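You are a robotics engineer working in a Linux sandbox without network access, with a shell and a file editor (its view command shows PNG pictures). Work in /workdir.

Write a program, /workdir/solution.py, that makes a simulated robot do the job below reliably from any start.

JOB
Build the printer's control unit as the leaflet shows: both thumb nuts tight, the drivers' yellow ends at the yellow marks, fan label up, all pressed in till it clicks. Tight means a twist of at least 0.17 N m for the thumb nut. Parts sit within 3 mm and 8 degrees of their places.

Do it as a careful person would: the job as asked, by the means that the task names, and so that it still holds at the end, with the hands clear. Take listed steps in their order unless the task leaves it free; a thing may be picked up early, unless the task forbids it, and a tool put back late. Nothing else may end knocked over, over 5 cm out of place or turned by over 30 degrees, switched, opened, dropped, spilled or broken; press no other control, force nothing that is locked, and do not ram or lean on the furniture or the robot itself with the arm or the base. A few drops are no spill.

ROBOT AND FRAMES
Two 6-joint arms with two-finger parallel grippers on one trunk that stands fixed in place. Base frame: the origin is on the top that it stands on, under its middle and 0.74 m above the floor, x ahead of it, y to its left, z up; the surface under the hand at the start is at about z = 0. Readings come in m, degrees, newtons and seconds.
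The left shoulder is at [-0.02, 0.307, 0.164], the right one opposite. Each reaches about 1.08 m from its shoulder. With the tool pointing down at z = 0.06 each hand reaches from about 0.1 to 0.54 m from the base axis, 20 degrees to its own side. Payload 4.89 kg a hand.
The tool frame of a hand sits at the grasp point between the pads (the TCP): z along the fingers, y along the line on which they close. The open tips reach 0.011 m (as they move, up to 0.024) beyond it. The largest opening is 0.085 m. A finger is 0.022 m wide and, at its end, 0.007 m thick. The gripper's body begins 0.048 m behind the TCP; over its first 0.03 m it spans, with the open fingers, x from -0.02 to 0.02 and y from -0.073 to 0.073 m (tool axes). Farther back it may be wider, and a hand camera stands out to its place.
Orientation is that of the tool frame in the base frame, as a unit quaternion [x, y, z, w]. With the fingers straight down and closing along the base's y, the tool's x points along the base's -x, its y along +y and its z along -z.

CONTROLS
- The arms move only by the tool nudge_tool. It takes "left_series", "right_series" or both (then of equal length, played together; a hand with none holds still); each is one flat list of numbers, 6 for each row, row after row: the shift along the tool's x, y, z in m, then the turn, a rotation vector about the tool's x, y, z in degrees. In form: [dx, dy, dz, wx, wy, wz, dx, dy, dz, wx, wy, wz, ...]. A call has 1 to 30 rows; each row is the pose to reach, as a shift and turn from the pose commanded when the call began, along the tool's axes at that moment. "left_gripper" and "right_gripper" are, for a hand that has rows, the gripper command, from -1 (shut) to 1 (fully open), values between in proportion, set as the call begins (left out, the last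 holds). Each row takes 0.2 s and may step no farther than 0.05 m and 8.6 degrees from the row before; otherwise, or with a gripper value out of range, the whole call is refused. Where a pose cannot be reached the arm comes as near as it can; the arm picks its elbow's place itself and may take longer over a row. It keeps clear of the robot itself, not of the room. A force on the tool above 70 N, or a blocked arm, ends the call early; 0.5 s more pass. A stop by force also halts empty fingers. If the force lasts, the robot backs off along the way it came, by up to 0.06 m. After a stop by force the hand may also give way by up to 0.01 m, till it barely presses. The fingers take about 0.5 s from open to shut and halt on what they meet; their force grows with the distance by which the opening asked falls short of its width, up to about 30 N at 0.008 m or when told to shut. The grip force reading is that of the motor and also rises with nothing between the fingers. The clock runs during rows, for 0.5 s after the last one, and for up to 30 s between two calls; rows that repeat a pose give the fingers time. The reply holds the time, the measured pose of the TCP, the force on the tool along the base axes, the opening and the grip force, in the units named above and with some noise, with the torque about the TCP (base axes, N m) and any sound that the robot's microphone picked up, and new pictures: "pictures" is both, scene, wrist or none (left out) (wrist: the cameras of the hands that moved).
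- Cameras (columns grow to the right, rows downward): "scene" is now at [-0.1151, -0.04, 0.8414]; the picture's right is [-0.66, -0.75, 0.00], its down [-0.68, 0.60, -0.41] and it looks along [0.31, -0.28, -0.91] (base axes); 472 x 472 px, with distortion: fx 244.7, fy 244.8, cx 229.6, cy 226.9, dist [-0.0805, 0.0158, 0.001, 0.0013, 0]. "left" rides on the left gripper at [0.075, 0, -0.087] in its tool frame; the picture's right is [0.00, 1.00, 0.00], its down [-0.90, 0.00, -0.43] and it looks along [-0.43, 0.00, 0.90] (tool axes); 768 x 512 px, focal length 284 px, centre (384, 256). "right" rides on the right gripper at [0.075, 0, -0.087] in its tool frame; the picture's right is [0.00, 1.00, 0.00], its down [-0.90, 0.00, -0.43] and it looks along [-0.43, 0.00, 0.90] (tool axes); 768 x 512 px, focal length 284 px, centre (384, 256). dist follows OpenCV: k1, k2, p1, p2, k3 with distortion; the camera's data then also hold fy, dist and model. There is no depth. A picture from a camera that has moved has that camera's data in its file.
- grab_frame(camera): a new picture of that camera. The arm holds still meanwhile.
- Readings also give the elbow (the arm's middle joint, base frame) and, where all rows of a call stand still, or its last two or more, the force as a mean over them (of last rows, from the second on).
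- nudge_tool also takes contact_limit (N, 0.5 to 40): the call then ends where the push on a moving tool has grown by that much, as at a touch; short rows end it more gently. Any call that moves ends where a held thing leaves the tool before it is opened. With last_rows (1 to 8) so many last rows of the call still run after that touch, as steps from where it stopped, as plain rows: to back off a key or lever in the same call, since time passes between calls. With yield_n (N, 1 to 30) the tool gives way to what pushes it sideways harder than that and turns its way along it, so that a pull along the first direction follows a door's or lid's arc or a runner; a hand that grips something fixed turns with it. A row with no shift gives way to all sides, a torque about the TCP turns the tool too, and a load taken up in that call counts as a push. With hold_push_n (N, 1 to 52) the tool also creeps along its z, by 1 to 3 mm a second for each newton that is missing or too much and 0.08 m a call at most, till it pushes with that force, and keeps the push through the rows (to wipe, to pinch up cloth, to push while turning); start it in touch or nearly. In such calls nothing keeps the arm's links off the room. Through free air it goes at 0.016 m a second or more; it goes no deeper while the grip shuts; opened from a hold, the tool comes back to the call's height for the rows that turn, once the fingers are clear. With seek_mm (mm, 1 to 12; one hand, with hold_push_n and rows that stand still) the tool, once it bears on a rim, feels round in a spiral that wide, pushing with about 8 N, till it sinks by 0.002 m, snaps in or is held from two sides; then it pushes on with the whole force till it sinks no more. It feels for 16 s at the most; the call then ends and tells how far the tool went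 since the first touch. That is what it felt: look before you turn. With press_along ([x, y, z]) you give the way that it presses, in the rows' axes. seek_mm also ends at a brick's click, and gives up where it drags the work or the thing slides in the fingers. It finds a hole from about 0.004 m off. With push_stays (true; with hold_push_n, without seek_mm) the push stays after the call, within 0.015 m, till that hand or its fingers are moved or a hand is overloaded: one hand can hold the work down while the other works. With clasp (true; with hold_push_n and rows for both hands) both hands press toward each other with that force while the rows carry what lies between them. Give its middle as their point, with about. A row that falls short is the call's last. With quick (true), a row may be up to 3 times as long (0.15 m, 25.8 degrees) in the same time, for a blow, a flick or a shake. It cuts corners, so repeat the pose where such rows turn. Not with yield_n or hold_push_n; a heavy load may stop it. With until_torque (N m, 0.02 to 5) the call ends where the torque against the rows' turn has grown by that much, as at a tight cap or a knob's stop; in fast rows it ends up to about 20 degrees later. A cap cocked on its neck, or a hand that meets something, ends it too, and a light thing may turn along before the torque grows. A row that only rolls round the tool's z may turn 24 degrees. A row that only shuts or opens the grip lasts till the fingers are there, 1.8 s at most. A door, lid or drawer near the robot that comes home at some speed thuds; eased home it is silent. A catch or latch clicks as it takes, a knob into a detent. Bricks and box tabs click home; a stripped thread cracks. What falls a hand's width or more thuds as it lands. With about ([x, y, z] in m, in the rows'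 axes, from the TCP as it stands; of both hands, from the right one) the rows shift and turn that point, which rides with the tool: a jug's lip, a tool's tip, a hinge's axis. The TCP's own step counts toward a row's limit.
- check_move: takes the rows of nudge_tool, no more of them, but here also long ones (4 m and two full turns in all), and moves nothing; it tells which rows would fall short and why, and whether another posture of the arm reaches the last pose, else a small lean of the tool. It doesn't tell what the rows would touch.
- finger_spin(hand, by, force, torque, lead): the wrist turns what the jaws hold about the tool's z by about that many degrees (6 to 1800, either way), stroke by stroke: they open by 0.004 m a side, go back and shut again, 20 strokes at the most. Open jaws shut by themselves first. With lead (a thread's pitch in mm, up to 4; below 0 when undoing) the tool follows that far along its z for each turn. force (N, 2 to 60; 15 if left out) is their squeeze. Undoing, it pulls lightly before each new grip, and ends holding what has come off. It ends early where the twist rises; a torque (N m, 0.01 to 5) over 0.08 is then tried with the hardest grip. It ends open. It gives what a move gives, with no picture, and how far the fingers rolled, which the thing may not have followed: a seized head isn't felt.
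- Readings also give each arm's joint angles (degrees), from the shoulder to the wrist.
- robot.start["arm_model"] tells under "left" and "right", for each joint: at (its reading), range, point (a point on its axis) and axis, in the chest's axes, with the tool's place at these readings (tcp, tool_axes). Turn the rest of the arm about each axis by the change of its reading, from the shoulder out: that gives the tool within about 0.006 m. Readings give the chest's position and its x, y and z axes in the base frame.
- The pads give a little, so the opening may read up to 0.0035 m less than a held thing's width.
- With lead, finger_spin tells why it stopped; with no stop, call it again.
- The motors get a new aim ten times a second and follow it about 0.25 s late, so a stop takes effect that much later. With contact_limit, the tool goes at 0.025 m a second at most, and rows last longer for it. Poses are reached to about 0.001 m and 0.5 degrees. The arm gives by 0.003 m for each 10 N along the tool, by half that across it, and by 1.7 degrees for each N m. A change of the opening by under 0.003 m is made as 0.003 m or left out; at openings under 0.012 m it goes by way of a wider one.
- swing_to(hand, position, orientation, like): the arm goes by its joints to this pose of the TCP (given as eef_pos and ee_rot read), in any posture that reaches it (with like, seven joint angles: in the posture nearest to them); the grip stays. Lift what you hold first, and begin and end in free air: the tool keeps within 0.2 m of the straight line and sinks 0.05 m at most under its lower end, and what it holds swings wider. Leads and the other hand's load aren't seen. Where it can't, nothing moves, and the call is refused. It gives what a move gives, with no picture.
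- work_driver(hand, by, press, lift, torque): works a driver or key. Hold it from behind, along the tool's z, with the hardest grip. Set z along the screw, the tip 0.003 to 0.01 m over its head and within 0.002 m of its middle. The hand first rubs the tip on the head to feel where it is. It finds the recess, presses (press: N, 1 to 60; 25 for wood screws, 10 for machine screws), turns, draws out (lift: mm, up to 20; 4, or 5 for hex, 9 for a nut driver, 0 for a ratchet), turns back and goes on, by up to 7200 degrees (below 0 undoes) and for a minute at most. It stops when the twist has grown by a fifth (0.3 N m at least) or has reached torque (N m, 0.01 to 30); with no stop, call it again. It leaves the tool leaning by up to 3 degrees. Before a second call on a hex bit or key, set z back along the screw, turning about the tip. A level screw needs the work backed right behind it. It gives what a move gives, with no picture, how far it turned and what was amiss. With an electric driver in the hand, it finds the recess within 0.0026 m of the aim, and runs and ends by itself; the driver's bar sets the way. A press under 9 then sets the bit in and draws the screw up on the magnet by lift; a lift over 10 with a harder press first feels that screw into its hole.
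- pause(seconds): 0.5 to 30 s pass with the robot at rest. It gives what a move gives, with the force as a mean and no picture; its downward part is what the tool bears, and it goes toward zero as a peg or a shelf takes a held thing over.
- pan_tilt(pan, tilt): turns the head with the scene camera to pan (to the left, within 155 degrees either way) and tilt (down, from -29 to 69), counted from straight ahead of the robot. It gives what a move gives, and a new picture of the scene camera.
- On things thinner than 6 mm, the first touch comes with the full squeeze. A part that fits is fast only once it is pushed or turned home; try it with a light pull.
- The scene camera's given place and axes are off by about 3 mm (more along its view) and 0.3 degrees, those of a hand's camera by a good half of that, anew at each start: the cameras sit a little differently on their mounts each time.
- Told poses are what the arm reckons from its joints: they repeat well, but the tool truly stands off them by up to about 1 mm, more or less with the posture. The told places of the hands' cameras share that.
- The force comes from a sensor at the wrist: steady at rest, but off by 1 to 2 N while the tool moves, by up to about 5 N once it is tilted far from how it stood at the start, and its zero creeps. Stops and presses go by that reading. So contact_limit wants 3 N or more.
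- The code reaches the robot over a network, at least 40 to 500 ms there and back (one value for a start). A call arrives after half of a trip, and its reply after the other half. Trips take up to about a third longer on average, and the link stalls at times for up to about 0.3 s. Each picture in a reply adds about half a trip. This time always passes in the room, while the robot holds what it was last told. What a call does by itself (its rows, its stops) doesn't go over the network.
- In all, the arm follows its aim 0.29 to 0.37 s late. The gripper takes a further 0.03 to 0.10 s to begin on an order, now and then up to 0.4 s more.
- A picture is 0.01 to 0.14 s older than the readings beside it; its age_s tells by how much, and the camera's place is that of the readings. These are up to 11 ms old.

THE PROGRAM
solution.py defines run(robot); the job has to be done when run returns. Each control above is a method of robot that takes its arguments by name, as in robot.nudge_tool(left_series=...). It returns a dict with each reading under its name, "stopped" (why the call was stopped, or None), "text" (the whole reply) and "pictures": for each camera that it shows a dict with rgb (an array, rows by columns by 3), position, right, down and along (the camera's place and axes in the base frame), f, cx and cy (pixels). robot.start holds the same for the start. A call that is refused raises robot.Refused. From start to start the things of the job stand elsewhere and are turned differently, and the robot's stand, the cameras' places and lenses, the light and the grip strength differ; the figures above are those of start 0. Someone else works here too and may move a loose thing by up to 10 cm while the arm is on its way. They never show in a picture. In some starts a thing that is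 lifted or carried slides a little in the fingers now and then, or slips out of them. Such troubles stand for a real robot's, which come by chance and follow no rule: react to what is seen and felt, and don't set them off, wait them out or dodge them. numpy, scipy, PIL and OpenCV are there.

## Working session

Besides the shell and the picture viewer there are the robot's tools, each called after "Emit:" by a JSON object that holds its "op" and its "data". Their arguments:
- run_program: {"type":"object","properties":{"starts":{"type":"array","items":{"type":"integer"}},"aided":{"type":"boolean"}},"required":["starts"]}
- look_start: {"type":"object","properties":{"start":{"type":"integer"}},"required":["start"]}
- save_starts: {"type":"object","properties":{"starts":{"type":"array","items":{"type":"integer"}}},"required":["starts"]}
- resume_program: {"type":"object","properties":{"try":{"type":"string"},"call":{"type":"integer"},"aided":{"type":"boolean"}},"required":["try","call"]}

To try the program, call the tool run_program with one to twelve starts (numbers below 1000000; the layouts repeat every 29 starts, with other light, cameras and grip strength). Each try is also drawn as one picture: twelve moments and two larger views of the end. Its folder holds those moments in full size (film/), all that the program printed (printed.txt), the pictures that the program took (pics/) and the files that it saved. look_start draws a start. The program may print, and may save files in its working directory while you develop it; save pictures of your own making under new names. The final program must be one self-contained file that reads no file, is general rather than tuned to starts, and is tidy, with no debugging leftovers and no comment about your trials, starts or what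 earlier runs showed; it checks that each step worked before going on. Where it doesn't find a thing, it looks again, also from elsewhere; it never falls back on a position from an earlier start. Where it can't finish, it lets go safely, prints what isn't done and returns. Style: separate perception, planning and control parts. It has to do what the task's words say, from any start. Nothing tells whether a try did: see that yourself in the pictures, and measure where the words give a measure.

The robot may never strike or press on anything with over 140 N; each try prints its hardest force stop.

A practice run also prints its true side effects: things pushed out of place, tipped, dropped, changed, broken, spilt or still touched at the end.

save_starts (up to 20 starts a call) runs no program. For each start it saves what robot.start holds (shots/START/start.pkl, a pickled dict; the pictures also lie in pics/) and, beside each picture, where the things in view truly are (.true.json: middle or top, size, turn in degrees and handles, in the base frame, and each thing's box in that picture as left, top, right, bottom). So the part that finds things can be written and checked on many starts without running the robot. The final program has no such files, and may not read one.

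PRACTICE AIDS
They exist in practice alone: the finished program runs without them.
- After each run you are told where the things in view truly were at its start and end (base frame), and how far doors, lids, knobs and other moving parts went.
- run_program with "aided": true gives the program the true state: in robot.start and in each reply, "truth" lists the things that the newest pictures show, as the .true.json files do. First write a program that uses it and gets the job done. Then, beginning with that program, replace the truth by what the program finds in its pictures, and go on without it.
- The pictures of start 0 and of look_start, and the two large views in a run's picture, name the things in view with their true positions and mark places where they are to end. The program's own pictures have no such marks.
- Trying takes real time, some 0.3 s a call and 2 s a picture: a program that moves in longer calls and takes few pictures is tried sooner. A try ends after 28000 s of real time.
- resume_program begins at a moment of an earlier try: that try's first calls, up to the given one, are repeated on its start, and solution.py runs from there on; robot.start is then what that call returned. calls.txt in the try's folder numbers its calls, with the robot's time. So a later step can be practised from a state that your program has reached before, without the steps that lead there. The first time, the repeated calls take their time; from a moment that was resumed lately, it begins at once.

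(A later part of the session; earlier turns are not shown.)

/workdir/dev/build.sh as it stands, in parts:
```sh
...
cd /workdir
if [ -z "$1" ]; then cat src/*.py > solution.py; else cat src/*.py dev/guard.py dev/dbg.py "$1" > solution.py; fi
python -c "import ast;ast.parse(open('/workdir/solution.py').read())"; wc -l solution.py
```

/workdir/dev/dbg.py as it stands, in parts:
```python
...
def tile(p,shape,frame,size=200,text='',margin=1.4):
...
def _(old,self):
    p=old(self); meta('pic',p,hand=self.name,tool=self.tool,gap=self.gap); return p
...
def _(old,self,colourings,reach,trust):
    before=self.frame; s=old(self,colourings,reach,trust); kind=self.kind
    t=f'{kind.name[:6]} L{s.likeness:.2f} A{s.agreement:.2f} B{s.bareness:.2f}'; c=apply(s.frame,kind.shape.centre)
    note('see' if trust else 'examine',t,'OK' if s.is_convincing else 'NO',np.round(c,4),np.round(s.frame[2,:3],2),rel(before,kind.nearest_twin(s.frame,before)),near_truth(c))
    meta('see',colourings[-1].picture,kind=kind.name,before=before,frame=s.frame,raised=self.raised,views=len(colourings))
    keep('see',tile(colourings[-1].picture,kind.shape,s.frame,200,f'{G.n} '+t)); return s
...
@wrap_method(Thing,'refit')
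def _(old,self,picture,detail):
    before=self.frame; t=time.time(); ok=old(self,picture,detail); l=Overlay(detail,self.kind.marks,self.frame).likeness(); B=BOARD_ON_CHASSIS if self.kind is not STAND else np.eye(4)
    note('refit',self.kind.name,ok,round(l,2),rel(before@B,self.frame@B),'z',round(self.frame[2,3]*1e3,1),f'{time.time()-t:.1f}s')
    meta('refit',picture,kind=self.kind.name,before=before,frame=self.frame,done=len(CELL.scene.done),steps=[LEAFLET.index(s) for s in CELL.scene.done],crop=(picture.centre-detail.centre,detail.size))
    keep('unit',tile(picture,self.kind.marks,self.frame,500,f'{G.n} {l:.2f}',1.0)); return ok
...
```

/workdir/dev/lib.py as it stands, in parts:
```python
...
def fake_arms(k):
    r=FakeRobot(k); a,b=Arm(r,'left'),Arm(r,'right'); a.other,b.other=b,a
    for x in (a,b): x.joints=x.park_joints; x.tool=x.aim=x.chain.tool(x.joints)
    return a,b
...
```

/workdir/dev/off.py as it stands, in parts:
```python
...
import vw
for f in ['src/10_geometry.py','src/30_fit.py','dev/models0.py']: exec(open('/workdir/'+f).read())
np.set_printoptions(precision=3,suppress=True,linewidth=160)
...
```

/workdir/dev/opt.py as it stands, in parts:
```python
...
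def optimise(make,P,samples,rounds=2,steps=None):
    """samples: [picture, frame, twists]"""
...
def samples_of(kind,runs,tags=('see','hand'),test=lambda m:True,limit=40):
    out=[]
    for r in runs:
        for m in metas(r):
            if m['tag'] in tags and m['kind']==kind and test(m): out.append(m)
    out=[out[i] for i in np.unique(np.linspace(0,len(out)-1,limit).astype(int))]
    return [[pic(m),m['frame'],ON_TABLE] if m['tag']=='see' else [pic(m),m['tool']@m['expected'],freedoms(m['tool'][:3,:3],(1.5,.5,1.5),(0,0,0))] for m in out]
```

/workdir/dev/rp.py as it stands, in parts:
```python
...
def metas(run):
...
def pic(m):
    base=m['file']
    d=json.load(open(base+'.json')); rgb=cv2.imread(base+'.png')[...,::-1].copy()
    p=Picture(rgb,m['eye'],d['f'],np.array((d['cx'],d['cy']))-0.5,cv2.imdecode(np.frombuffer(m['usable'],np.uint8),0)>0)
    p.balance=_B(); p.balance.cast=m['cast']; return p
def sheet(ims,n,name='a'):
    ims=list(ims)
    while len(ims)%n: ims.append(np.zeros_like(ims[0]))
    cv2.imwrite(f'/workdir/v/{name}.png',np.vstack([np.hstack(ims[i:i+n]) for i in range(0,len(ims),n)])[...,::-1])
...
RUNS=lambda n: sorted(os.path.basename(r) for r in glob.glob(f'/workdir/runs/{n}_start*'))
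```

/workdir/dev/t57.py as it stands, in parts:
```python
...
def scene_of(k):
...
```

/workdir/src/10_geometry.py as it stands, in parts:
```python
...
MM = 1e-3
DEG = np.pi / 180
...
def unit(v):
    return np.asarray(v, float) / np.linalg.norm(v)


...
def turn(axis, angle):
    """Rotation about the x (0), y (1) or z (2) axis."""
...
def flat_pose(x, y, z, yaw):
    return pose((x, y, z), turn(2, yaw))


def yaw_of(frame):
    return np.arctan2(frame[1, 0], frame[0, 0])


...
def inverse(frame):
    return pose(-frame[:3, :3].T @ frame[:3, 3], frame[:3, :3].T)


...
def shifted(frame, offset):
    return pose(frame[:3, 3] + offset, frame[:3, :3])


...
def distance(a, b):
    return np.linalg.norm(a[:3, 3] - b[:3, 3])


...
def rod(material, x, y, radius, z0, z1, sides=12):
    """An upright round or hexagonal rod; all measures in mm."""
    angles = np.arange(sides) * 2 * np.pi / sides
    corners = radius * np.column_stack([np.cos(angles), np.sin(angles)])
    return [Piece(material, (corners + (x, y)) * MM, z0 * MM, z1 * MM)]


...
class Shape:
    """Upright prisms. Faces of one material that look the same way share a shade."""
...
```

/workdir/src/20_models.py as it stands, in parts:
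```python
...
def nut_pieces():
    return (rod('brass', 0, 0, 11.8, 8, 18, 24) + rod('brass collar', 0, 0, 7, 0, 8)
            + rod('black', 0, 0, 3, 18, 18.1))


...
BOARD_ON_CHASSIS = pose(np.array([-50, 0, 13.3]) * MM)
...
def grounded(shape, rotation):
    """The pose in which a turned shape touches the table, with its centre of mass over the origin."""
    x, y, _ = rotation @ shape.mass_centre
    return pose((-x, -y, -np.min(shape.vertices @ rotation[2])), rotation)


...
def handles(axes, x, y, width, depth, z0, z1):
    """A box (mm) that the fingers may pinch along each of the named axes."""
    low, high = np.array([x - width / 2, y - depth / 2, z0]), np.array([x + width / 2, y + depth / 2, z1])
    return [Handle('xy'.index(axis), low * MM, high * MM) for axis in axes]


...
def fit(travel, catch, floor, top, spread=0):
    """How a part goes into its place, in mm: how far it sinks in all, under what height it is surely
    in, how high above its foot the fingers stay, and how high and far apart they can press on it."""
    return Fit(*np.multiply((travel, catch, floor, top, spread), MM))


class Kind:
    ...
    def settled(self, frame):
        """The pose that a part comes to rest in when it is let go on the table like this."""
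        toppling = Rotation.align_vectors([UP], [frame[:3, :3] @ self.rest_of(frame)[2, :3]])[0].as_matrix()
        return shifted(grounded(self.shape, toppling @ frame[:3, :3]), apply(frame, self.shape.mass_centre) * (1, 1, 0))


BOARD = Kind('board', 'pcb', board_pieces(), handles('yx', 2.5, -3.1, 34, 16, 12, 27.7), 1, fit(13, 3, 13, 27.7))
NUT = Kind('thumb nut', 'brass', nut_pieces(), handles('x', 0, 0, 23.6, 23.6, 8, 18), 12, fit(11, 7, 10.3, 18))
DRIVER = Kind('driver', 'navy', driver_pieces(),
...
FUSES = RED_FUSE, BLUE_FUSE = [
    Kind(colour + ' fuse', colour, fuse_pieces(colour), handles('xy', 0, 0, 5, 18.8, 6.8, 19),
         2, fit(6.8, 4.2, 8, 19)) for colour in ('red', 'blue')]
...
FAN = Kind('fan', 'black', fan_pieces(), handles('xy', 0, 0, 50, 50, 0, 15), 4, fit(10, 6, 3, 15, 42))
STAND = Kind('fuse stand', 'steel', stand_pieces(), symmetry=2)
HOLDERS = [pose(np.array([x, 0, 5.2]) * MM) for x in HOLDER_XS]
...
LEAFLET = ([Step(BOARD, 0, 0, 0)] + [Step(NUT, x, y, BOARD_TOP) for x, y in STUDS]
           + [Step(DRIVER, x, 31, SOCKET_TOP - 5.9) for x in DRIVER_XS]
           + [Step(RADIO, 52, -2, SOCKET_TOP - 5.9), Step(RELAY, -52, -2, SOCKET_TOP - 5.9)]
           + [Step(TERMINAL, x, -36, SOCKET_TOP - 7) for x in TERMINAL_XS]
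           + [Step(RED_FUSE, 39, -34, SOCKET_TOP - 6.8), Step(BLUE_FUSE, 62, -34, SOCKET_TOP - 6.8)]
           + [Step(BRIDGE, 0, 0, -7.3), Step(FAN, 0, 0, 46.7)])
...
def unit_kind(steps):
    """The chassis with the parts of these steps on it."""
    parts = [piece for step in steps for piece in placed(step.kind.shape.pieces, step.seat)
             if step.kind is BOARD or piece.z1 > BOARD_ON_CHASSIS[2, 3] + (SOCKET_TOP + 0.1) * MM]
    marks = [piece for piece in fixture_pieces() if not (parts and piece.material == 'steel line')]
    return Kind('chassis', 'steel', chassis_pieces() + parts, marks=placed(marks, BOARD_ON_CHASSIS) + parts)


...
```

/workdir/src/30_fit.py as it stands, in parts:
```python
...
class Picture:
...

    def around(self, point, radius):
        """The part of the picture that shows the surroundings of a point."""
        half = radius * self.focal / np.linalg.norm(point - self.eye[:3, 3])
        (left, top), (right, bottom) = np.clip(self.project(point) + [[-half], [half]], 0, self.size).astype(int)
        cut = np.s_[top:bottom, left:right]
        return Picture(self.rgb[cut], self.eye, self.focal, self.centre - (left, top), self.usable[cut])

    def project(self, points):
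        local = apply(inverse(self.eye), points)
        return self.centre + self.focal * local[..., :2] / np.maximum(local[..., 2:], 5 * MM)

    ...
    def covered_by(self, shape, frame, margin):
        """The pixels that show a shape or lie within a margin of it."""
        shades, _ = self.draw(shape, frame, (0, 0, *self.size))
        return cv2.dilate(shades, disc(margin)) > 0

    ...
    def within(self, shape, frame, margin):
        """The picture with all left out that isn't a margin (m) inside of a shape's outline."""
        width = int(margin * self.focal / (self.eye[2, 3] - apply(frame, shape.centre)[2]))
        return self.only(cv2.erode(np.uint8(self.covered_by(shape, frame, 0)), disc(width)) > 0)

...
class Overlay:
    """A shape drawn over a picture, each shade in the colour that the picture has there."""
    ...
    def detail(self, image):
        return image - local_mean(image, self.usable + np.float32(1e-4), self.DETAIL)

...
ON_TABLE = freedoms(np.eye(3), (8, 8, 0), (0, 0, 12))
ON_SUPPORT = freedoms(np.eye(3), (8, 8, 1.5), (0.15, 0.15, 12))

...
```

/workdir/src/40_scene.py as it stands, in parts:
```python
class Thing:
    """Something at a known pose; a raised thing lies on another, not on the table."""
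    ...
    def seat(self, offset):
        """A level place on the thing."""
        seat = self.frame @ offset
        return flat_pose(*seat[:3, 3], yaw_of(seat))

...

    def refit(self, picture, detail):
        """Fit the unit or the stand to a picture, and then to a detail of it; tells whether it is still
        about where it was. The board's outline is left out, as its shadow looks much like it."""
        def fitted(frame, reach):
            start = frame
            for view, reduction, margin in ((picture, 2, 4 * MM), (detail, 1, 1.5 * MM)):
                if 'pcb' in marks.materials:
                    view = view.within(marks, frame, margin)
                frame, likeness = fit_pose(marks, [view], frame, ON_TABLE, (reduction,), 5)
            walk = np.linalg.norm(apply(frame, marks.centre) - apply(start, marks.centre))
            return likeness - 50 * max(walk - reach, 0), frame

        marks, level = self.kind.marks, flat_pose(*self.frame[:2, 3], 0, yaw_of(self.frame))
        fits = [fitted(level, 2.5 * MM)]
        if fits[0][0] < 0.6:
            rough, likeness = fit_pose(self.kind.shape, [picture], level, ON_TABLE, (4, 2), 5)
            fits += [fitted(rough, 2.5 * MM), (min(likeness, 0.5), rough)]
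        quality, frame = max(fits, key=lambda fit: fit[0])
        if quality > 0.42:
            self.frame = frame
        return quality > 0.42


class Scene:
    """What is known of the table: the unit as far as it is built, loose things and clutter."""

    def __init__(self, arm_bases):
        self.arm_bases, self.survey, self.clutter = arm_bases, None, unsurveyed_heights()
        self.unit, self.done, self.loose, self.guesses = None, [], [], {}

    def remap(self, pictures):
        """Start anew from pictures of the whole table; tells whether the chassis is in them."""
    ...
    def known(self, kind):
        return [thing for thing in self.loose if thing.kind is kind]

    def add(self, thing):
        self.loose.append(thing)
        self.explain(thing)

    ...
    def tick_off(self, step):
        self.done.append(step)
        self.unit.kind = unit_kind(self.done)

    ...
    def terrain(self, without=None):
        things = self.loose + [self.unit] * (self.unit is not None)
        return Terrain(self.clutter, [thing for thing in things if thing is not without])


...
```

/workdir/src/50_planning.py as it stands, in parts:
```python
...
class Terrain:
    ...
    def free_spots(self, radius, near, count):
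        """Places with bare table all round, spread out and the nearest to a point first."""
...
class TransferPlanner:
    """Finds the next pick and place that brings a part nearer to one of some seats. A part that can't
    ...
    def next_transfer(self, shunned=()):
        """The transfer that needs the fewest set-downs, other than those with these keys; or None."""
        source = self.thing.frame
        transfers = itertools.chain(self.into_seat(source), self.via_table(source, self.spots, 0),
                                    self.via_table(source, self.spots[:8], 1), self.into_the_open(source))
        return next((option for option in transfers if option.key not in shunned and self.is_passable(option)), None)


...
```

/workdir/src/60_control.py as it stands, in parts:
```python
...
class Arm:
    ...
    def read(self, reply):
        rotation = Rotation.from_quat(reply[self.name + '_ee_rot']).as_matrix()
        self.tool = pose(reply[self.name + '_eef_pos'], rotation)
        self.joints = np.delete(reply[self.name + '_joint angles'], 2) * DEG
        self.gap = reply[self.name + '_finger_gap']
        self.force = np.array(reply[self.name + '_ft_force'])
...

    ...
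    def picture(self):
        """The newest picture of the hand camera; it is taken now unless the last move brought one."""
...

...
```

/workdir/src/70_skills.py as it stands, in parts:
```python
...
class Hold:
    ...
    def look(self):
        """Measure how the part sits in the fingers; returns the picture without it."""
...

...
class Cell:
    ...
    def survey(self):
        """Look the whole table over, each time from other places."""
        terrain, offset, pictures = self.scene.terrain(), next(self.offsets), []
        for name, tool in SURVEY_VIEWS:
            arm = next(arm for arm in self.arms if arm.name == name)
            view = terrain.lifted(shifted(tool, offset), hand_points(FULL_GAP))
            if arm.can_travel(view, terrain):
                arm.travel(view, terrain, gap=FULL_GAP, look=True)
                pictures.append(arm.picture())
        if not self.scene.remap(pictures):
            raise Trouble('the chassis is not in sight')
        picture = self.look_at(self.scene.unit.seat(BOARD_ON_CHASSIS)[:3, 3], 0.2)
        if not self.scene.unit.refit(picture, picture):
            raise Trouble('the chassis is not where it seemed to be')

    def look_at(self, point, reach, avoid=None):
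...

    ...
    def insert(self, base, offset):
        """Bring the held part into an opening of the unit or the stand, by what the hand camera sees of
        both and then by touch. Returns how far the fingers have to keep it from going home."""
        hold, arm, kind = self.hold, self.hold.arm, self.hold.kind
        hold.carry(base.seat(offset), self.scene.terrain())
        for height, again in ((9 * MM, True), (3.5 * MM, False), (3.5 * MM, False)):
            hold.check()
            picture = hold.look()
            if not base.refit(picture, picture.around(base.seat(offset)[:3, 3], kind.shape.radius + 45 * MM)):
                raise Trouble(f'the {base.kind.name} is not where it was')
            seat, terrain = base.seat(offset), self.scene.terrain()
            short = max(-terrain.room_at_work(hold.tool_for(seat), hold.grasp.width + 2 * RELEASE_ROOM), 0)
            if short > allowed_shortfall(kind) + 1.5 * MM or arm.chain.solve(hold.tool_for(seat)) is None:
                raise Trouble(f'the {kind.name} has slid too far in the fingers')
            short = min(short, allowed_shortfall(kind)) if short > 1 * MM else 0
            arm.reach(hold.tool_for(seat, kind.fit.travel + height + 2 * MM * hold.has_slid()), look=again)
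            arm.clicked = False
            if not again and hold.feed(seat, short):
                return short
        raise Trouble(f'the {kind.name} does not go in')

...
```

View /workdir/v/a.png

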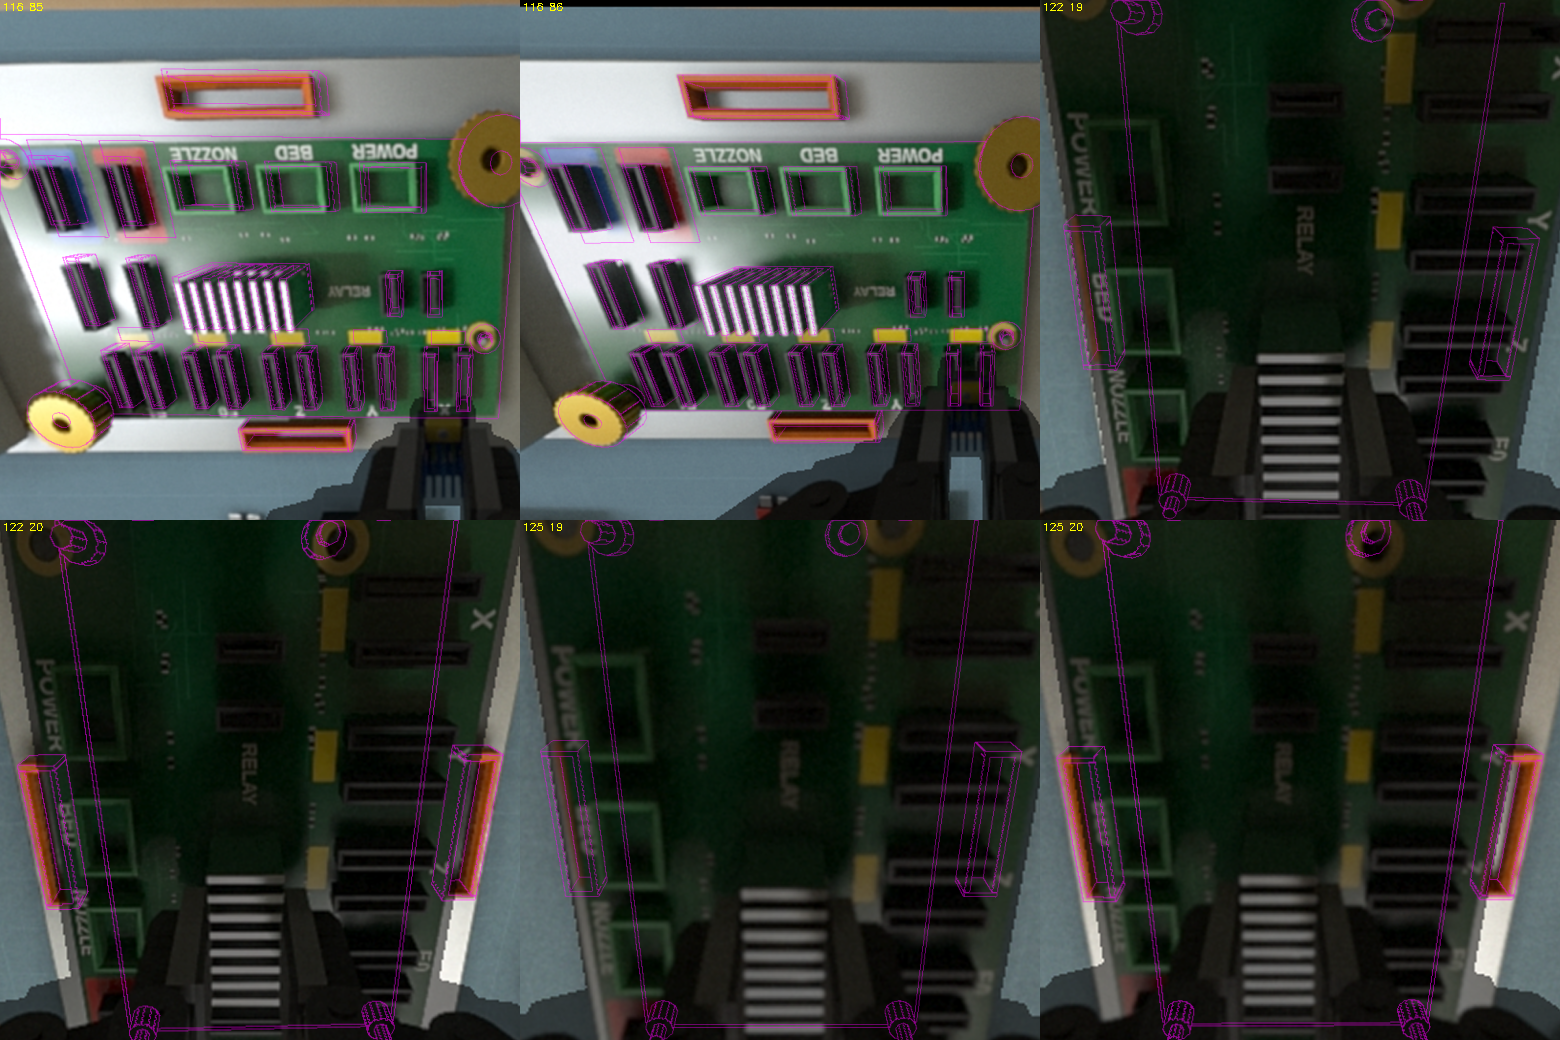

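```bash
cd /workdir && python - <<'E'
def sub(path,a,b):
    s=open(path).read(); assert s.count(a)==1,(path,a,s.count(a)); open(path,'w').write(s.replace(a,b))
s=open('src/40_scene.py').read()
a=s.index("    def refit(self, picture, detail):"); b=s.index("class Scene:")
s=s[:a]+'''    def refit(self, picture, offset):
        """Fit the unit or the stand so that a place on it is where a picture shows it; tells whether it
        is still about where it was. The board's outline is left out, as its shadow looks much like it."""
        def fitted(start):
            frame = start
            for twists, reduction, margin in ((ON_TABLE, 2, 4 * MM), (ON_SUPPORT, 1, 1.5 * MM)):
                view = picture.within(marks, frame, margin) if 'pcb' in marks.materials else picture
                frame, likeness = fit_pose(marks, [view], frame, twists, (reduction,), 5)
            sight_line = (frame @ offset - picture.eye)[:3, 3]
            frame = shifted(frame, -sight_line * frame[2, 3] / sight_line[2])
            return likeness - 50 * max(distance(frame @ offset, start @ offset) - 3 * MM, 0), frame

        marks, level = self.kind.marks, flat_pose(*self.frame[:2, 3], 0, yaw_of(self.frame))
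        if np.sum(picture.covered_by(marks, level, 0) & picture.usable) < 1000:
            return True
        fits = [fitted(level)]
        if fits[0][0] < 0.6:
            rough, likeness = fit_pose(self.kind.shape, [picture], level, ON_TABLE, (4, 2), 5)
            fits += [fitted(rough), (min(likeness, 0.45), rough)]
        quality, frame = max(fits, key=lambda fit: fit[0])
        if quality > 0.42:
            self.frame = frame
        return quality > 0.42


'''+s[b:]
open('src/40_scene.py','w').write(s)
sub('src/30_fit.py',"(8, 8, 1.5), (0.15, 0.15, 12))","(8, 8, 1.5), (0, 0, 12))")
s=open('src/30_fit.py').read(); a=s.index("    def around("); b=s.index("    def project("); open('src/30_fit.py','w').write(s[:a]+s[b:])
sub('src/70_skills.py',"""        picture = self.look_at(self.scene.unit.seat(BOARD_ON_CHASSIS)[:3, 3], 0.2)
        if not self.scene.unit.refit(picture, picture):
""","""        picture = self.look_at(self.scene.unit.seat(BOARD_ON_CHASSIS)[:3, 3], 0.2)
        if not self.scene.unit.refit(picture, BOARD_ON_CHASSIS):
""")
sub('src/70_skills.py',"""            picture = hold.look()
            if not base.refit(picture, picture.around(base.seat(offset)[:3, 3], kind.shape.radius + 45 * MM)):
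""","""            if not base.refit(hold.look(), offset):
""")
sub('dev/dbg.py',"""def _(old,self,picture,detail):
    before=self.frame; t=time.time(); ok=old(self,picture,detail); l=Overlay(detail,self.kind.marks,self.frame).likeness(); B=BOARD_ON_CHASSIS if self.kind is not STAND else np.eye(4)""","""def _(old,self,picture,offset):
    before=self.frame; t=time.time(); ok=old(self,picture,offset); l=Overlay(picture,self.kind.marks,self.frame).likeness(); B=offset""")
sub('dev/dbg.py',"crop=(picture.centre-detail.centre,detail.size))","offset=offset)")
E
cat > dev/t83.py <<'E'
exec(open('/workdir/dev/rp.py').read())
cv2.setNumThreads(1)
UK={}; LAST=[]
_f=fit_pose
def fit_pose(shape,pics,g,*a):
    f,l=_f(shape,pics,g,*a); LAST.append((l,f[2,3])); return f,l
for r in RUNS('015')[int(sys.argv[1])::2]:
    M=metas(r); H={m['n'] for m in M if m['tag']=='hand'}; th=None; out=[]
    for m in [m for m in M if m['tag']=='refit' and m['kind']=='chassis'][:22]:
        d=m['done']; k=UK.setdefault(d,unit_kind(LEAFLET[:d])); s=LEAFLET[d]; p=pic(m); t=time.time(); LAST.clear()
        if m['n'] not in H or th is None: th=Thing(k,m['before'])
        th.kind=k; b=th.seat(s.seat); px=np.sum(p.covered_by(k.marks,th.frame,0)&p.usable)
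        ok=th.refit(p,s.seat if m['n'] in H else BOARD_ON_CHASSIS); a=th.seat(s.seat); dd=inverse(b)@a
        out.append(f"{m['n']}{'' if m['n'] in H else 'S'}/{d}:{'' if ok else 'FAIL'}"+(f'px{px}' if d==0 else '')+''.join(f' {l:.2f}z{z*1e3:.0f}' for l,z in LAST[1::3])+f" {dd[0,3]*1e3:.1f},{dd[1,3]*1e3:.1f},{yaw_of(dd)/DEG:.1f}"+(f' [{time.time()-t:.0f}s]' if time.time()-t>2.5 else ''))
    print(r,' | '.join(out),flush=True)
E
(python dev/t83.py 0 > /tmp/a0 2>&1 & python dev/t83.py 1 > /tmp/a1 2>&1; wait); cat /tmp/a0 /tmp/a1
```

```text
015_start116 12S/0:px4480 0.52z1 0.78z-0 -10.8,0.4,0.4 | 19/0:px113 0.0,0.0,0.0 | 20/0:px1727 0.91z-1 -0.3,-1.1,-0.2 | 34/1: 0.67z-1 -0.2,0.3,0.1 | 35/1: 0.68z-1 -0.1,-0.2,-0.1 | 56/2: 0.51z-1 0.51z-1 0.4,0.7,-0.1 [4s] | 57/2: 0.52z-0 0.52z-0 -0.0,0.0,0.1 [4s] | 85/3: 0.69z-0 -0.7,-2.9,0.8 | 86/3: 0.66z-0 -0.2,0.2,0.0 | 106S/3: 0.67z-0 0.1,0.4,0.0 | 113/3: 0.68z-0 0.3,0.3,-0.1 | 114/3: 0.66z-0 -0.0,-0.0,-0.0 | 152/4: 0.70z0 -0.8,-0.2,-0.2 | 174S/4: 0.63z-0 -0.0,-0.2,0.1 | 194S/4: 0.69z-0 0.3,-0.4,0.0 | 201/4: 0.72z-0 0.3,0.4,-0.0 | 202/4: 0.66z-0 -0.0,0.1,-0.0 | 242S/5: 0.65z-0 0.0,0.2,0.0 | 263S/5: 0.70z-0 -0.2,0.1,-0.0 | 271/5: 0.59z-0 0.59z-0 0.2,0.3,-0.0 | 272/5: 0.56z-0 0.56z-0 0.0,0.1,0.0 [3s] | 309/6: 0.68z-0 0.1,-0.4,0.0
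015_start118 13S/0:px4866 0.77z0 -0.1,-0.3,0.2 | 19/0:px771 0.0,0.0,-0.0 | 20/0:px1610 0.84z-0 -0.6,0.1,-0.1 | 46/1: 0.66z-1 -0.7,-0.3,-0.2 | 47/1: 0.66z-0 0.2,-0.0,-0.0 [3s] | 68/2: 0.46z-0 0.45z-0 0.2,0.6,0.2 | 69/2: 0.57z-0 0.55z-0 0.1,-0.1,-0.0 | 97/3: 0.80z0 -0.3,-1.8,0.7 | 98/3: 0.80z0 0.1,-0.2,-0.0
015_start121 12S/0:px4738 0.74z-0 -0.1,0.6,0.1 | 19/0:px136 0.0,0.0,-0.0 | 20/0:px1916 0.86z-1 1.3,-1.6,-0.1 | 47S/1: 0.64z0 -1.0,0.4,0.0 | 58/1: 0.69z0 0.1,-1.7,-0.0 | 59/1: 0.67z-0 -0.2,0.3,0.0 | 79S/1: 0.65z0 -0.8,0.9,-0.0 | 107S/1: 0.64z-0 -1.0,-0.6,0.1
015_start123 12S/0:px4592 0.75z-1 0.4,-1.5,-0.0 | 29S/0:px4592 0.72z-1 1.4,-0.6,-0.0 | 44S/0:px4661 0.74z-1 0.2,-1.2,0.2 | 59S/0:px4641 0.73z-1 0.2,-0.9,-0.0
015_start117 14S/0:px4956 0.75z-0 0.7,1.6,0.1 | 35S/0:px5003 0.74z-0 0.7,1.6,0.3 | 42/0:px185 0.0,0.0,-0.0 | 43/0:px1905 0.90z-1 -0.0,-0.3,-0.4 | 56/1: 0.59z-0 0.59z-0 -0.6,-1.6,-0.0 | 57/1: 0.59z-0 0.59z-0 0.2,0.0,-0.0 [4s] | 78/2: 0.63z1 0.1,-0.3,0.1 | 97S/2: 0.64z0 1.3,1.4,-0.0 | 106/2: 0.63z1 -0.6,-1.4,-0.3 | 125S/2: 0.66z0 0.9,1.4,0.1 | 132/2: 0.54z1 0.48z2 0.2,-1.5,-0.1 | 153S/2: 0.66z0 1.0,1.1,-0.1 | 160/2: 0.63z1 0.6,-1.3,-0.1
015_start119 21/0:px0 0.0,0.0,0.0 | 22/0:px1560 0.69z0 -1.5,0.9,-0.0 | 35/1: 0.52z-2 0.52z-2 -0.4,0.6,0.0 | 36/1: 0.49z-2 0.49z-2 -0.3,0.4,-0.1 | 53/2: 0.53z0 0.54z0 1.0,-1.3,0.3 [3s] | 54/2: 0.51z0 0.51z0 0.1,0.1,0.1 [4s]
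015_start122 12S/0:px4945 0.73z0 -0.1,0.2,0.2 | 19/0:px0 0.0,0.0,-0.0 | 20/0:px1578 0.85z-0 -0.4,-0.7,0.0 | 33/1: 0.71z0 0.2,-0.1,0.1 | 34/1: 0.70z0 -0.2,-0.0,0.0 | 52/2: 0.53z-0 0.53z-0 1.7,0.9,-0.3 [4s] | 53/2: 0.54z0 0.54z0 0.2,-0.2,0.0 [5s] | 92/3: 0.48z-1 0.71z1 -2.7,-4.9,1.1 | 93/3: 0.66z1 -0.4,0.0,0.0 | 124/4: 0.70z0 1.4,-0.3,-0.1 | 125/4: 0.64z0 -0.2,-0.1,0.0 | 155/5: 0.57z0 0.57z0 -0.9,0.4,0.1 | 156/5: 0.54z0 0.54z0 -0.0,0.1,-0.0 [3s] | 183/6: 0.65z-0 1.0,-0.3,-0.3 | 203S/6: 0.68z-0 -0.5,0.6,0.2 | 223/6: 0.66z0 0.1,-0.6,-0.1 | 224/6: 0.65z0 -0.1,-0.1,-0.0 | 260S/6: 0.68z0 -0.6,-0.2,0.2 | 269/6: 0.59z-1 0.58z-1 1.0,0.2,-0.3 | 290S/6: 0.68z-0 -0.7,0.2,0.1 | 297/6: 0.57z-0 0.57z-0 -0.2,-0.3,-0.0
015_start125 12S/0:px4968 0.76z-0 1.3,-0.5,0.3 | 19/0:px0 0.0,0.0,0.0 | 20/0:px1687 0.85z0 0.5,0.4,0.0 | 36/1: 0.69z-2 0.3,0.5,-0.1 | 37/1: 0.73z-1 -0.0,-0.2,-0.1 | 58S/1: 0.68z-1 1.2,0.6,-0.1 | 65/1: 0.69z-2 0.3,0.0,0.0 | 66/1: 0.73z-1 0.3,0.1,-0.1
```

```bash
cd /workdir && sed -i 's/quality > 0.42/quality > 0.38/; s/min(likeness, 0.45), rough/min(likeness, 0.4), rough/' src/40_scene.py && cat > dev/t85.py <<'E'
exec(open('/workdir/dev/opt.py').read())
cv2.setNumThreads(1)
def make(R=11.8,z=8,top=18,r=7,hole=3):
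    return rod('brass',0,0,R,z,top,24)+rod('brass collar',0,0,r,0,z)+rod('black',0,0,hole,-0.05,top+0.05)
P=dict(R=11.8,z=8,top=18,r=7,hole=3)
up=samples_of('thumb nut',RUNS('015'),('see',),lambda m:m['frame'][2,2]<-0.9,12); al=samples_of('thumb nut',RUNS('015'),('see','hand'),lambda m:m['tag']=='hand' or m['frame'][2,2]>0.9,24)
print(len(up),len(al))
Q=optimise(make,P,up,2,dict(R=.3,z=.5,r=.3,hole=.3)); Q2=optimise(make,P,al,2,dict(R=.3,z=.5,r=.3,hole=.3,top=.3))
sh=Shape(make(**Q)); sheet([tile(p,sh,f,190,f'{Overlay(p,sh,f).likeness():.2f}',1.4,e) for e in (0,1) for p,f,_ in up[:8]],len(up[:8]))
E
python dev/t85.py
```

```text
7 24
0.7434 {'R': 11.8, 'z': 8.5, 'top': 18, 'r': 6.1, 'hole': 3}
0.7495 {'R': 11.8, 'z': 8.25, 'top': 18, 'r': 6.1, 'hole': 2.85}
0.8255 {'R': 11.8, 'z': 9.0, 'top': 18, 'r': 7.3, 'hole': 3.3}
0.8313 {'R': 11.8, 'z': 9.0, 'top': 18, 'r': 7.0, 'hole': 3.15}
```

View /workdir/v/a.png

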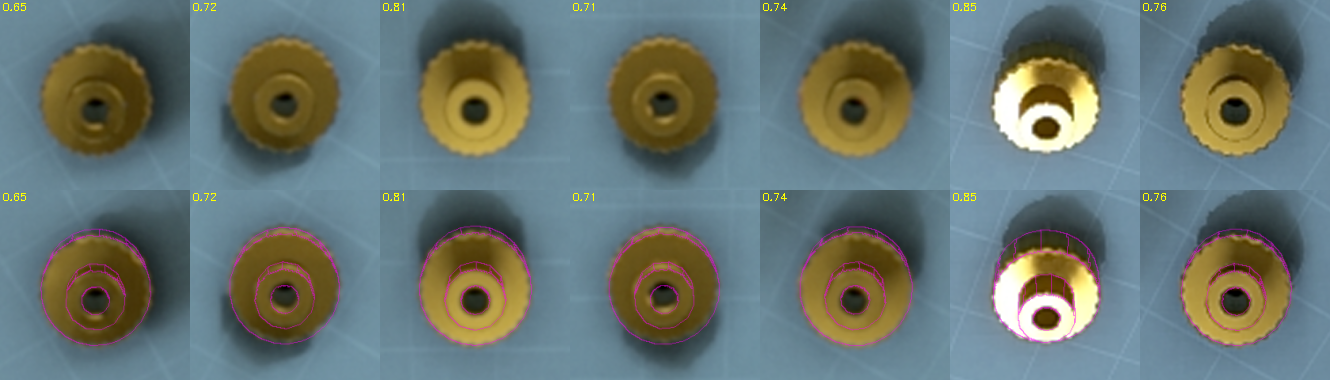

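```bash
cd /workdir && python - <<'E'
def sub(path,a,b):
    s=open(path).read(); assert s.count(a)==1,(path,a,s.count(a)); open(path,'w').write(s.replace(a,b))
sub('src/20_models.py',"""    return (rod('brass', 0, 0, 11.8, 8, 18, 24) + rod('brass collar', 0, 0, 7, 0, 8)
            + rod('black', 0, 0, 3, 18, 18.1))""","""    return (rod('brass', 0, 0, 11.8, 8.5, 18, 24) + rod('brass collar', 0, 0, 6.1, 0, 8.5)
            + rod('black', 0, 0, 3, -0.05, 18.05))""")
sub('src/20_models.py',"handles('x', 0, 0, 23.6, 23.6, 8, 18)","handles('x', 0, 0, 23.6, 23.6, 8.5, 18)")
E
cat > dev/t86.py <<'E'
import sys; K=int(sys.argv[1]); sys.argv[1]='x'
exec(open('/workdir/dev/t57.py').read())
sc=scene_of(K); arms=fake_arms(K); stand=sc.known(STAND)[0]; seen=set()
for step in LEAFLET:
    kind=step.kind
    if kind not in seen:
      seen.add(kind); spot=sc.terrain().free_spots(0.07,np.array([0.3,-0.4]),1)[0]
      for rest in kind.rests+([grounded(kind.shape,turn(0,np.pi))] if kind in (FAN,BOARD) and len(kind.rests)==1 else []):
        th=Thing(kind,flat_pose(*spot,0,0.5)@rest); sc.loose.append(th); s=''; t=time.time()
        for j in range(6):
            tostand=kind in FUSES and not th.raised
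            tr=TransferPlanner(arms,sc,th,[stand.seat(h) for h in HOLDERS] if tostand else [sc.unit.seat(step.seat)]).next_transfer()
            if tr is None: s+='NONE'; break
            s+=('R' if tr.grasp.rough else '')+tr.arm.name[0]+str(np.round(tr.target[2,:3],1).tolist())+f'a{tr.grasp.area*1e6:.0f} '
            if tr.final:
                if not tostand: break
                th.raised=True; s+='>'
            th.frame=tr.target if tr.final else kind.settled(tr.target)
        sc.loose.remove(th); print(kind.name,np.round(rest[2,:3],2),'firm' if any(rest is r for r in kind.firm_rests) else '',s,f'{time.time()-t:.0f}s',flush=True)
    sc.tick_off(step)
E
(python dev/t86.py 5 > /tmp/a0 2>&1 & timeout 500 python dev/t57.py 4 10 11 12 13 14 15 16 17 18 19 > /tmp/a1 2>&1; wait); cat /tmp/a0 /tmp/a1
```

```text
board [0. 0. 1.] firm r[0.0, 0.0, 1.0]a282  2s
board [ 0.  0. -1.]  NONE 2s
thumb nut [0. 0. 1.] firm r[0.0, 0.0, 1.0]a215 l[0.0, 0.0, 1.0]a167  1s
thumb nut [ 0.  0. -1.] firm r[0.0, 1.0, 0.0]a87 l[0.0, 0.0, 1.0]a193 l[0.0, 0.0, 1.0]a167  2s
thumb nut [0. 1. 0.] firm r[0.0, 0.0, 1.0]a193 l[0.0, 0.0, 1.0]a167  1s
thumb nut [0.   0.83 0.56] firm r[0.0, 0.0, 1.0]a215 l[0.0, 0.0, 1.0]a167  1s
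driver [0. 0. 1.] firm r[0.0, 0.0, 1.0]a138  1s
driver [ 0.   -0.99 -0.12] firm r[0.0, -1.0, -0.1]a70 r[0.0, 0.0, 1.0]a51 l[0.0, 0.0, 1.0]a154  2s
driver [ 0.  0. -1.] firm l[1.0, 0.0, -0.1]a51 r[0.0, 0.0, 1.0]a26 l[0.0, 0.0, 1.0]a154  2s
driver [ 0.    0.81 -0.58] firm NONE 8s
driver [-0.99  0.   -0.12] firm r[0.0, 0.0, 1.0]a26 l[0.0, 0.0, 1.0]a154  1s
driver [ 0.99  0.   -0.12] firm r[1.0, 0.0, -0.1]a51 l[0.0, 0.0, 1.0]a23 l[0.0, 0.0, 1.0]a154  1s
radio [0. 0. 1.] firm r[0.0, 0.0, 1.0]a106  1s
radio [ 0.    0.98 -0.17] firm r[0.0, 0.0, 1.0]a52 r[0.0, 0.0, 1.0]a106  1s
radio [ 0.  0. -1.]  r[0.0, 1.0, -0.2]a85 l[0.0, 0.0, 1.0]a52 r[0.0, 0.0, 1.0]a106  1s
radio [-0.96  0.   -0.27] firm r[0.0, 0.0, 1.0]a48 l[0.0, 0.0, 1.0]a106  1s
relay [0. 0. 1.] firm r[0.0, 0.0, 1.0]a247  0s
relay [ 0.  0. -1.] firm l[1.0, 0.0, 0.0]a171 r[0.0, 0.0, 1.0]a236 l[0.0, 0.0, 1.0]a286  2s
relay [0. 1. 0.] firm r[0.0, 0.0, 1.0]a172 l[0.0, 0.0, 1.0]a286  1s
relay [1. 0. 0.] firm r[1.0, 0.0, 0.0]a245 l[0.0, 0.0, 1.0]a236 l[0.0, 0.0, 1.0]a286  1s
terminal block [0. 0. 1.] firm r[0.0, 0.0, 1.0]a168  0s
terminal block [ 0.  0. -1.] firm r[1.0, 0.0, 0.0]a135 r[0.0, 0.0, 1.0]a200 l[0.0, 0.0, 1.0]a193  2s
terminal block [0. 1. 0.] firm r[0.0, 0.0, 1.0]a117 l[0.0, 0.0, 1.0]a193  1s
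terminal block [1. 0. 0.] firm r[1.0, 0.0, 0.0]a198 l[0.0, 0.0, 1.0]a200 l[0.0, 0.0, 1.0]a193  2s
red fuse [0. 0. 1.]  r[0.0, 0.0, 1.0]a162 >l[0.0, 0.0, 1.0]a191  1s
red fuse [ 0.  0. -1.] firm NONE 27s
red fuse [0. 1. 0.] firm NONE 18s
red fuse [1. 0. 0.] firm r[1.0, 0.0, 0.0]a37 l[0.0, 0.0, 1.0]a25 >l[0.0, 0.0, 1.0]a191  1s
blue fuse [0. 0. 1.]  r[0.0, 0.0, 1.0]a162 >l[0.0, 0.0, 1.0]a191  1s
blue fuse [ 0.  0. -1.] firm NONE 24s
blue fuse [0. 1. 0.] firm NONE 19s
blue fuse [1. 0. 0.] firm r[1.0, 0.0, 0.0]a37 l[0.0, 0.0, 1.0]a25 >l[0.0, 0.0, 1.0]a191  1s
fan bridge [0. 0. 1.] firm r[0.0, 0.0, 1.0]a270  1s
fan bridge [ 0.  0. -1.] firm r[1.0, 0.0, 0.0]a365 r[0.0, 0.0, 1.0]a353 r[0.0, 0.0, 1.0]a270  3s
fan bridge [0. 1. 0.]  r[0.0, 0.0, 1.0]a282 r[0.0, 0.0, 1.0]a270  1s
fan bridge [1. 0. 0.] firm r[1.0, 0.0, 0.0]a377 r[0.0, 0.0, 1.0]a365 r[0.0, 0.0, 1.0]a270  2s
fan [0. 0. 1.] firm r[0.0, 0.0, 1.0]a219  0s
fan [ 0.  0. -1.] firm l[1.0, 0.0, 0.0]a219 r[0.0, 0.0, 1.0]a214 r[0.0, 0.0, 1.0]a219  2s
fan [0. 1. 0.] firm r[0.0, 0.0, 1.0]a214 r[0.0, 0.0, 1.0]a219  1s
4 l NONE(thumb nut [ 0.343 -0.403] [0. 0. 1.])[57s] l NONE(driver [ 0.289 -0.536] [ 1.   0.  -0.1])[19s]!NOPRESS NONE(driver [ 0.219 -0.5  ] [ 1.   0.  -0.1])!NOPRESS Rrrl35!NOPRESS rl Rrll rl ll35!NOPRESS rrr20 rl rl l42>l Rll56>l rr20 r35 112s
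10 r r r rr rr rr rr rrr rr lr rr!NOPRESS rr rrr Rrrl42>r rl42>r rrr r 28s
stand 11 [ 0.404  0.082 -0.004] 90 2.36
11 l35 l l rl l rl Rrll20 lll rl lll ll lrl lll l42>l ll42>l ll l 21s
stand 12 [ 0.403 -0.218 -0.001] 90 2.32
12 l l r rlr rr rrr rr Rrrr20 rr rl rr rr rr20 r49>l l42>r20 rr r 14s
stand 13 [ 0.403  0.131 -0.001] 90 2.32
13 l l l ll rl lrl lrl l ll ll rl ll rl l42>l l56>l rl l 18s
stand 14 [ 0.404 -0.218 -0.001] 90 2.39
14 r r r rrrrrLOOP[31s] r rr20 Rrrr rrr20 rrr!NOPRESS ll rrr rr20 rr20 ll42>l l42>r20 r r 46s
stand 15 [ 0.404  0.082 -0.002] 90 2.35
15 l l l lrl Rlll rll ll rl lll rl rl rrl rrl l42>l ll42>l l l 24s
stand 16 [ 0.353  0.131 -0.001] 90 2.28
16 l20 l l lrl rl lrl rl l ll lll lll lrl lll ll42>l rl42>l rl l 18s
stand 17 [ 0.354  0.131 -0.   ] 90 2.35
17 l l l rl lrl lrl lll rll ll lll lrl lll rr ll42>l lr42>l rl l 21s
stand 18 [ 0.402  0.133 -0.005] 90 2.37
18 l l l lll rl rl lrl ll lll lll lll lrl rl Rlll42>l ll42>l rl l 26s
stand 19 [ 0.353 -0.367 -0.004] 90 2.34
19 r NONE(thumb nut [ 0.428 -0.459] [0. 0. 1.])[36s]!NOPRESS r rrr20 rr rr r rr rr rr20 rrr20!NOPRESS rr35!NOPRESS rr35!NOPRESS Rlll42>r20 NONE(blue fuse [ 0.134 -0.519] [1. 0. 0.]) - r 46s
```

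```bash
cd /workdir && (timeout 550 python dev/t57.py 20 21 22 23 24 25 26 27 28 > /tmp/a0 2>&1 & timeout 550 python dev/t57.py 0 1 2 3 5 6 7 8 9 > /tmp/a1 2>&1; wait); grep -v ^stand /tmp/a0 /tmp/a1 | cut -c9-; cat dev/t54.py | head -20; ls dev/t5[5-9].py dev/t6*.py
```

```text
20 l20 l l rl lrl rl l lll llr lrl rl rl rrl l56>l l49>l lrl l 36s
21 l l l lll ll rrl lrl lrl ll lll ll rrr ll l42>l l42>l rr l 21s
22 l20 l l rrr rr rr rr20 rrr20 ll lr rl rrr20 ll l49>l l49>l20!NOPRESS rr20 r 15s
23 r20 rl r rr rr20 rrr20 rrr rrr lr ll rr20 rrr35!NOPRESS rrr20!NOPRESS l42>r l42>r r r 17s
24 l l l lrl Rrll lll rl Rrll lll ll lr lll rl l56>l l42>l rr l 21s
25 r20 rl r rr rr r r rr rr ll20 rr20!NOPRESS rr20!NOPRESS rrr20 r49>r l42>r rr r 15s
26 l l r rr Rrrr20 rrr rrr rrr rl rl rrr rr20 rr20 r42>l ll42>l rr r 18s
27 l l l rrr rrr rr rrr rr lll l rrr20 rr20 rr35 l42>l l42>l rrr r 20s
28 l35 l l lr lrr lrl lrl ll ll lll rl rl rl l42>l l42>l rl l 16s
0 l20 l r rr rr rr rrr20 rrr20 lr ll rr20 NONE(terminal block [ 0.384 -0.673] [0. 1. 0.]) rrl20!NOPRESS rr42>r20 Rrll42>r20 r r!NOPRESS 33s
1 l20 l l ll - - - - lll ll rl lrl ll ll42>l ll42>l rl l 18s
2 r20 rl r rr rr rr20 rr rr rr rr rr20!NOPRESS rr20!NOPRESS rr20!NOPRESS NONE(red fuse [ 0.081 -0.53 ] [1. 0. 0.]) r42>r rr r 21s
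3 l l l lll rl l - - ll l rl rrl rl r49>l ll42>l rr l 16s
5 l35 l l lrr lrl rl Rlrl lrl ll ll ll lll ll l56>l l42>l rl l 22s
6 l l r rr rrr rr rr20 rr lr lll rr rrr20 rr20 l42>l r56>r20 rrr r 19s
7 l35 l l lll rlr l lll - ll lll lrl ll rl l42>l l56>l ll l 17s
8 l l l rl llr lll lll lrl ll ll lrl rl ll ll42>l l56>l rr l 24s
9 r r r rr rr20 rr rrr r35 lrr lrl rrr20 rr rr35 l42>l ll42>r20 - r 16s
__name__='x'; exec(open('/workdir/dev/t50.py').read())
def why(T,a,tool,gap):
    low,high=(a.chain.solve(shifted(tool,UP*l),6*DEG) for l in (0,0.07))
    if low is None or high is None: return 'ik'
    sp=a.chain.spheres(low); pads,body=gripper_points(round(gap/MM)); f,b=T.room(apply(tool,pads),'fingers'),T.room(apply(tool,body),'body')
    return f'f{f*1e3:.1f}' if f<0.0003 else f'b{b*1e3:.1f}' if b<0.0025 else 'links' if T.room_for_links(sp)<0 else 'robot' if not clear_of_robot(sp,a.other.parked) else 'OK'
if len(sys.argv)>1 and sys.argv[1]=='go':
  arms,sc,step,f=load('/workdir/runs/011_start0/state27.pkl'); T=sc.terrain(); print(sc.seat(step)[:3,3],len(sc.done))
  gs=grasps_between(NUT,table_floor(NUT,f),((0,0,1),NUT.fit.floor)); print(len(gs),[ (g.frame[:3,3]*1e3).round(1) for g in gs[:1]])
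  print([why(T,arms[1],sc.seat(step)@tw@gs[0].frame,gs[0].width+0.005) for tw in NUT.twins])
  for path in ('0/state363','0/state47','1/state124','7/state12'):
    arms,sc,step,f=load(f'/workdir/runs/011_start{path}.pkl'); T=sc.terrain(); kind=step.kind; print(path,kind.name,f[:3,3])
    for g in grasps_between(kind,table_floor(kind,f),table_floor(kind,f)):
        tool=f@g.frame; print('  ',round(g.width*1e3),round(lean_of(tool)/DEG),tool[:3,2].round(1),tool[:3,0].round(1),[why(T,a,tool,g.width+0.008) for a in arms])
dev/t55.py
dev/t56.py
dev/t57.py
dev/t58.py
dev/t59.py
dev/t6.py
dev/t60.py
dev/t61.py
dev/t62.py
dev/t63.py
```

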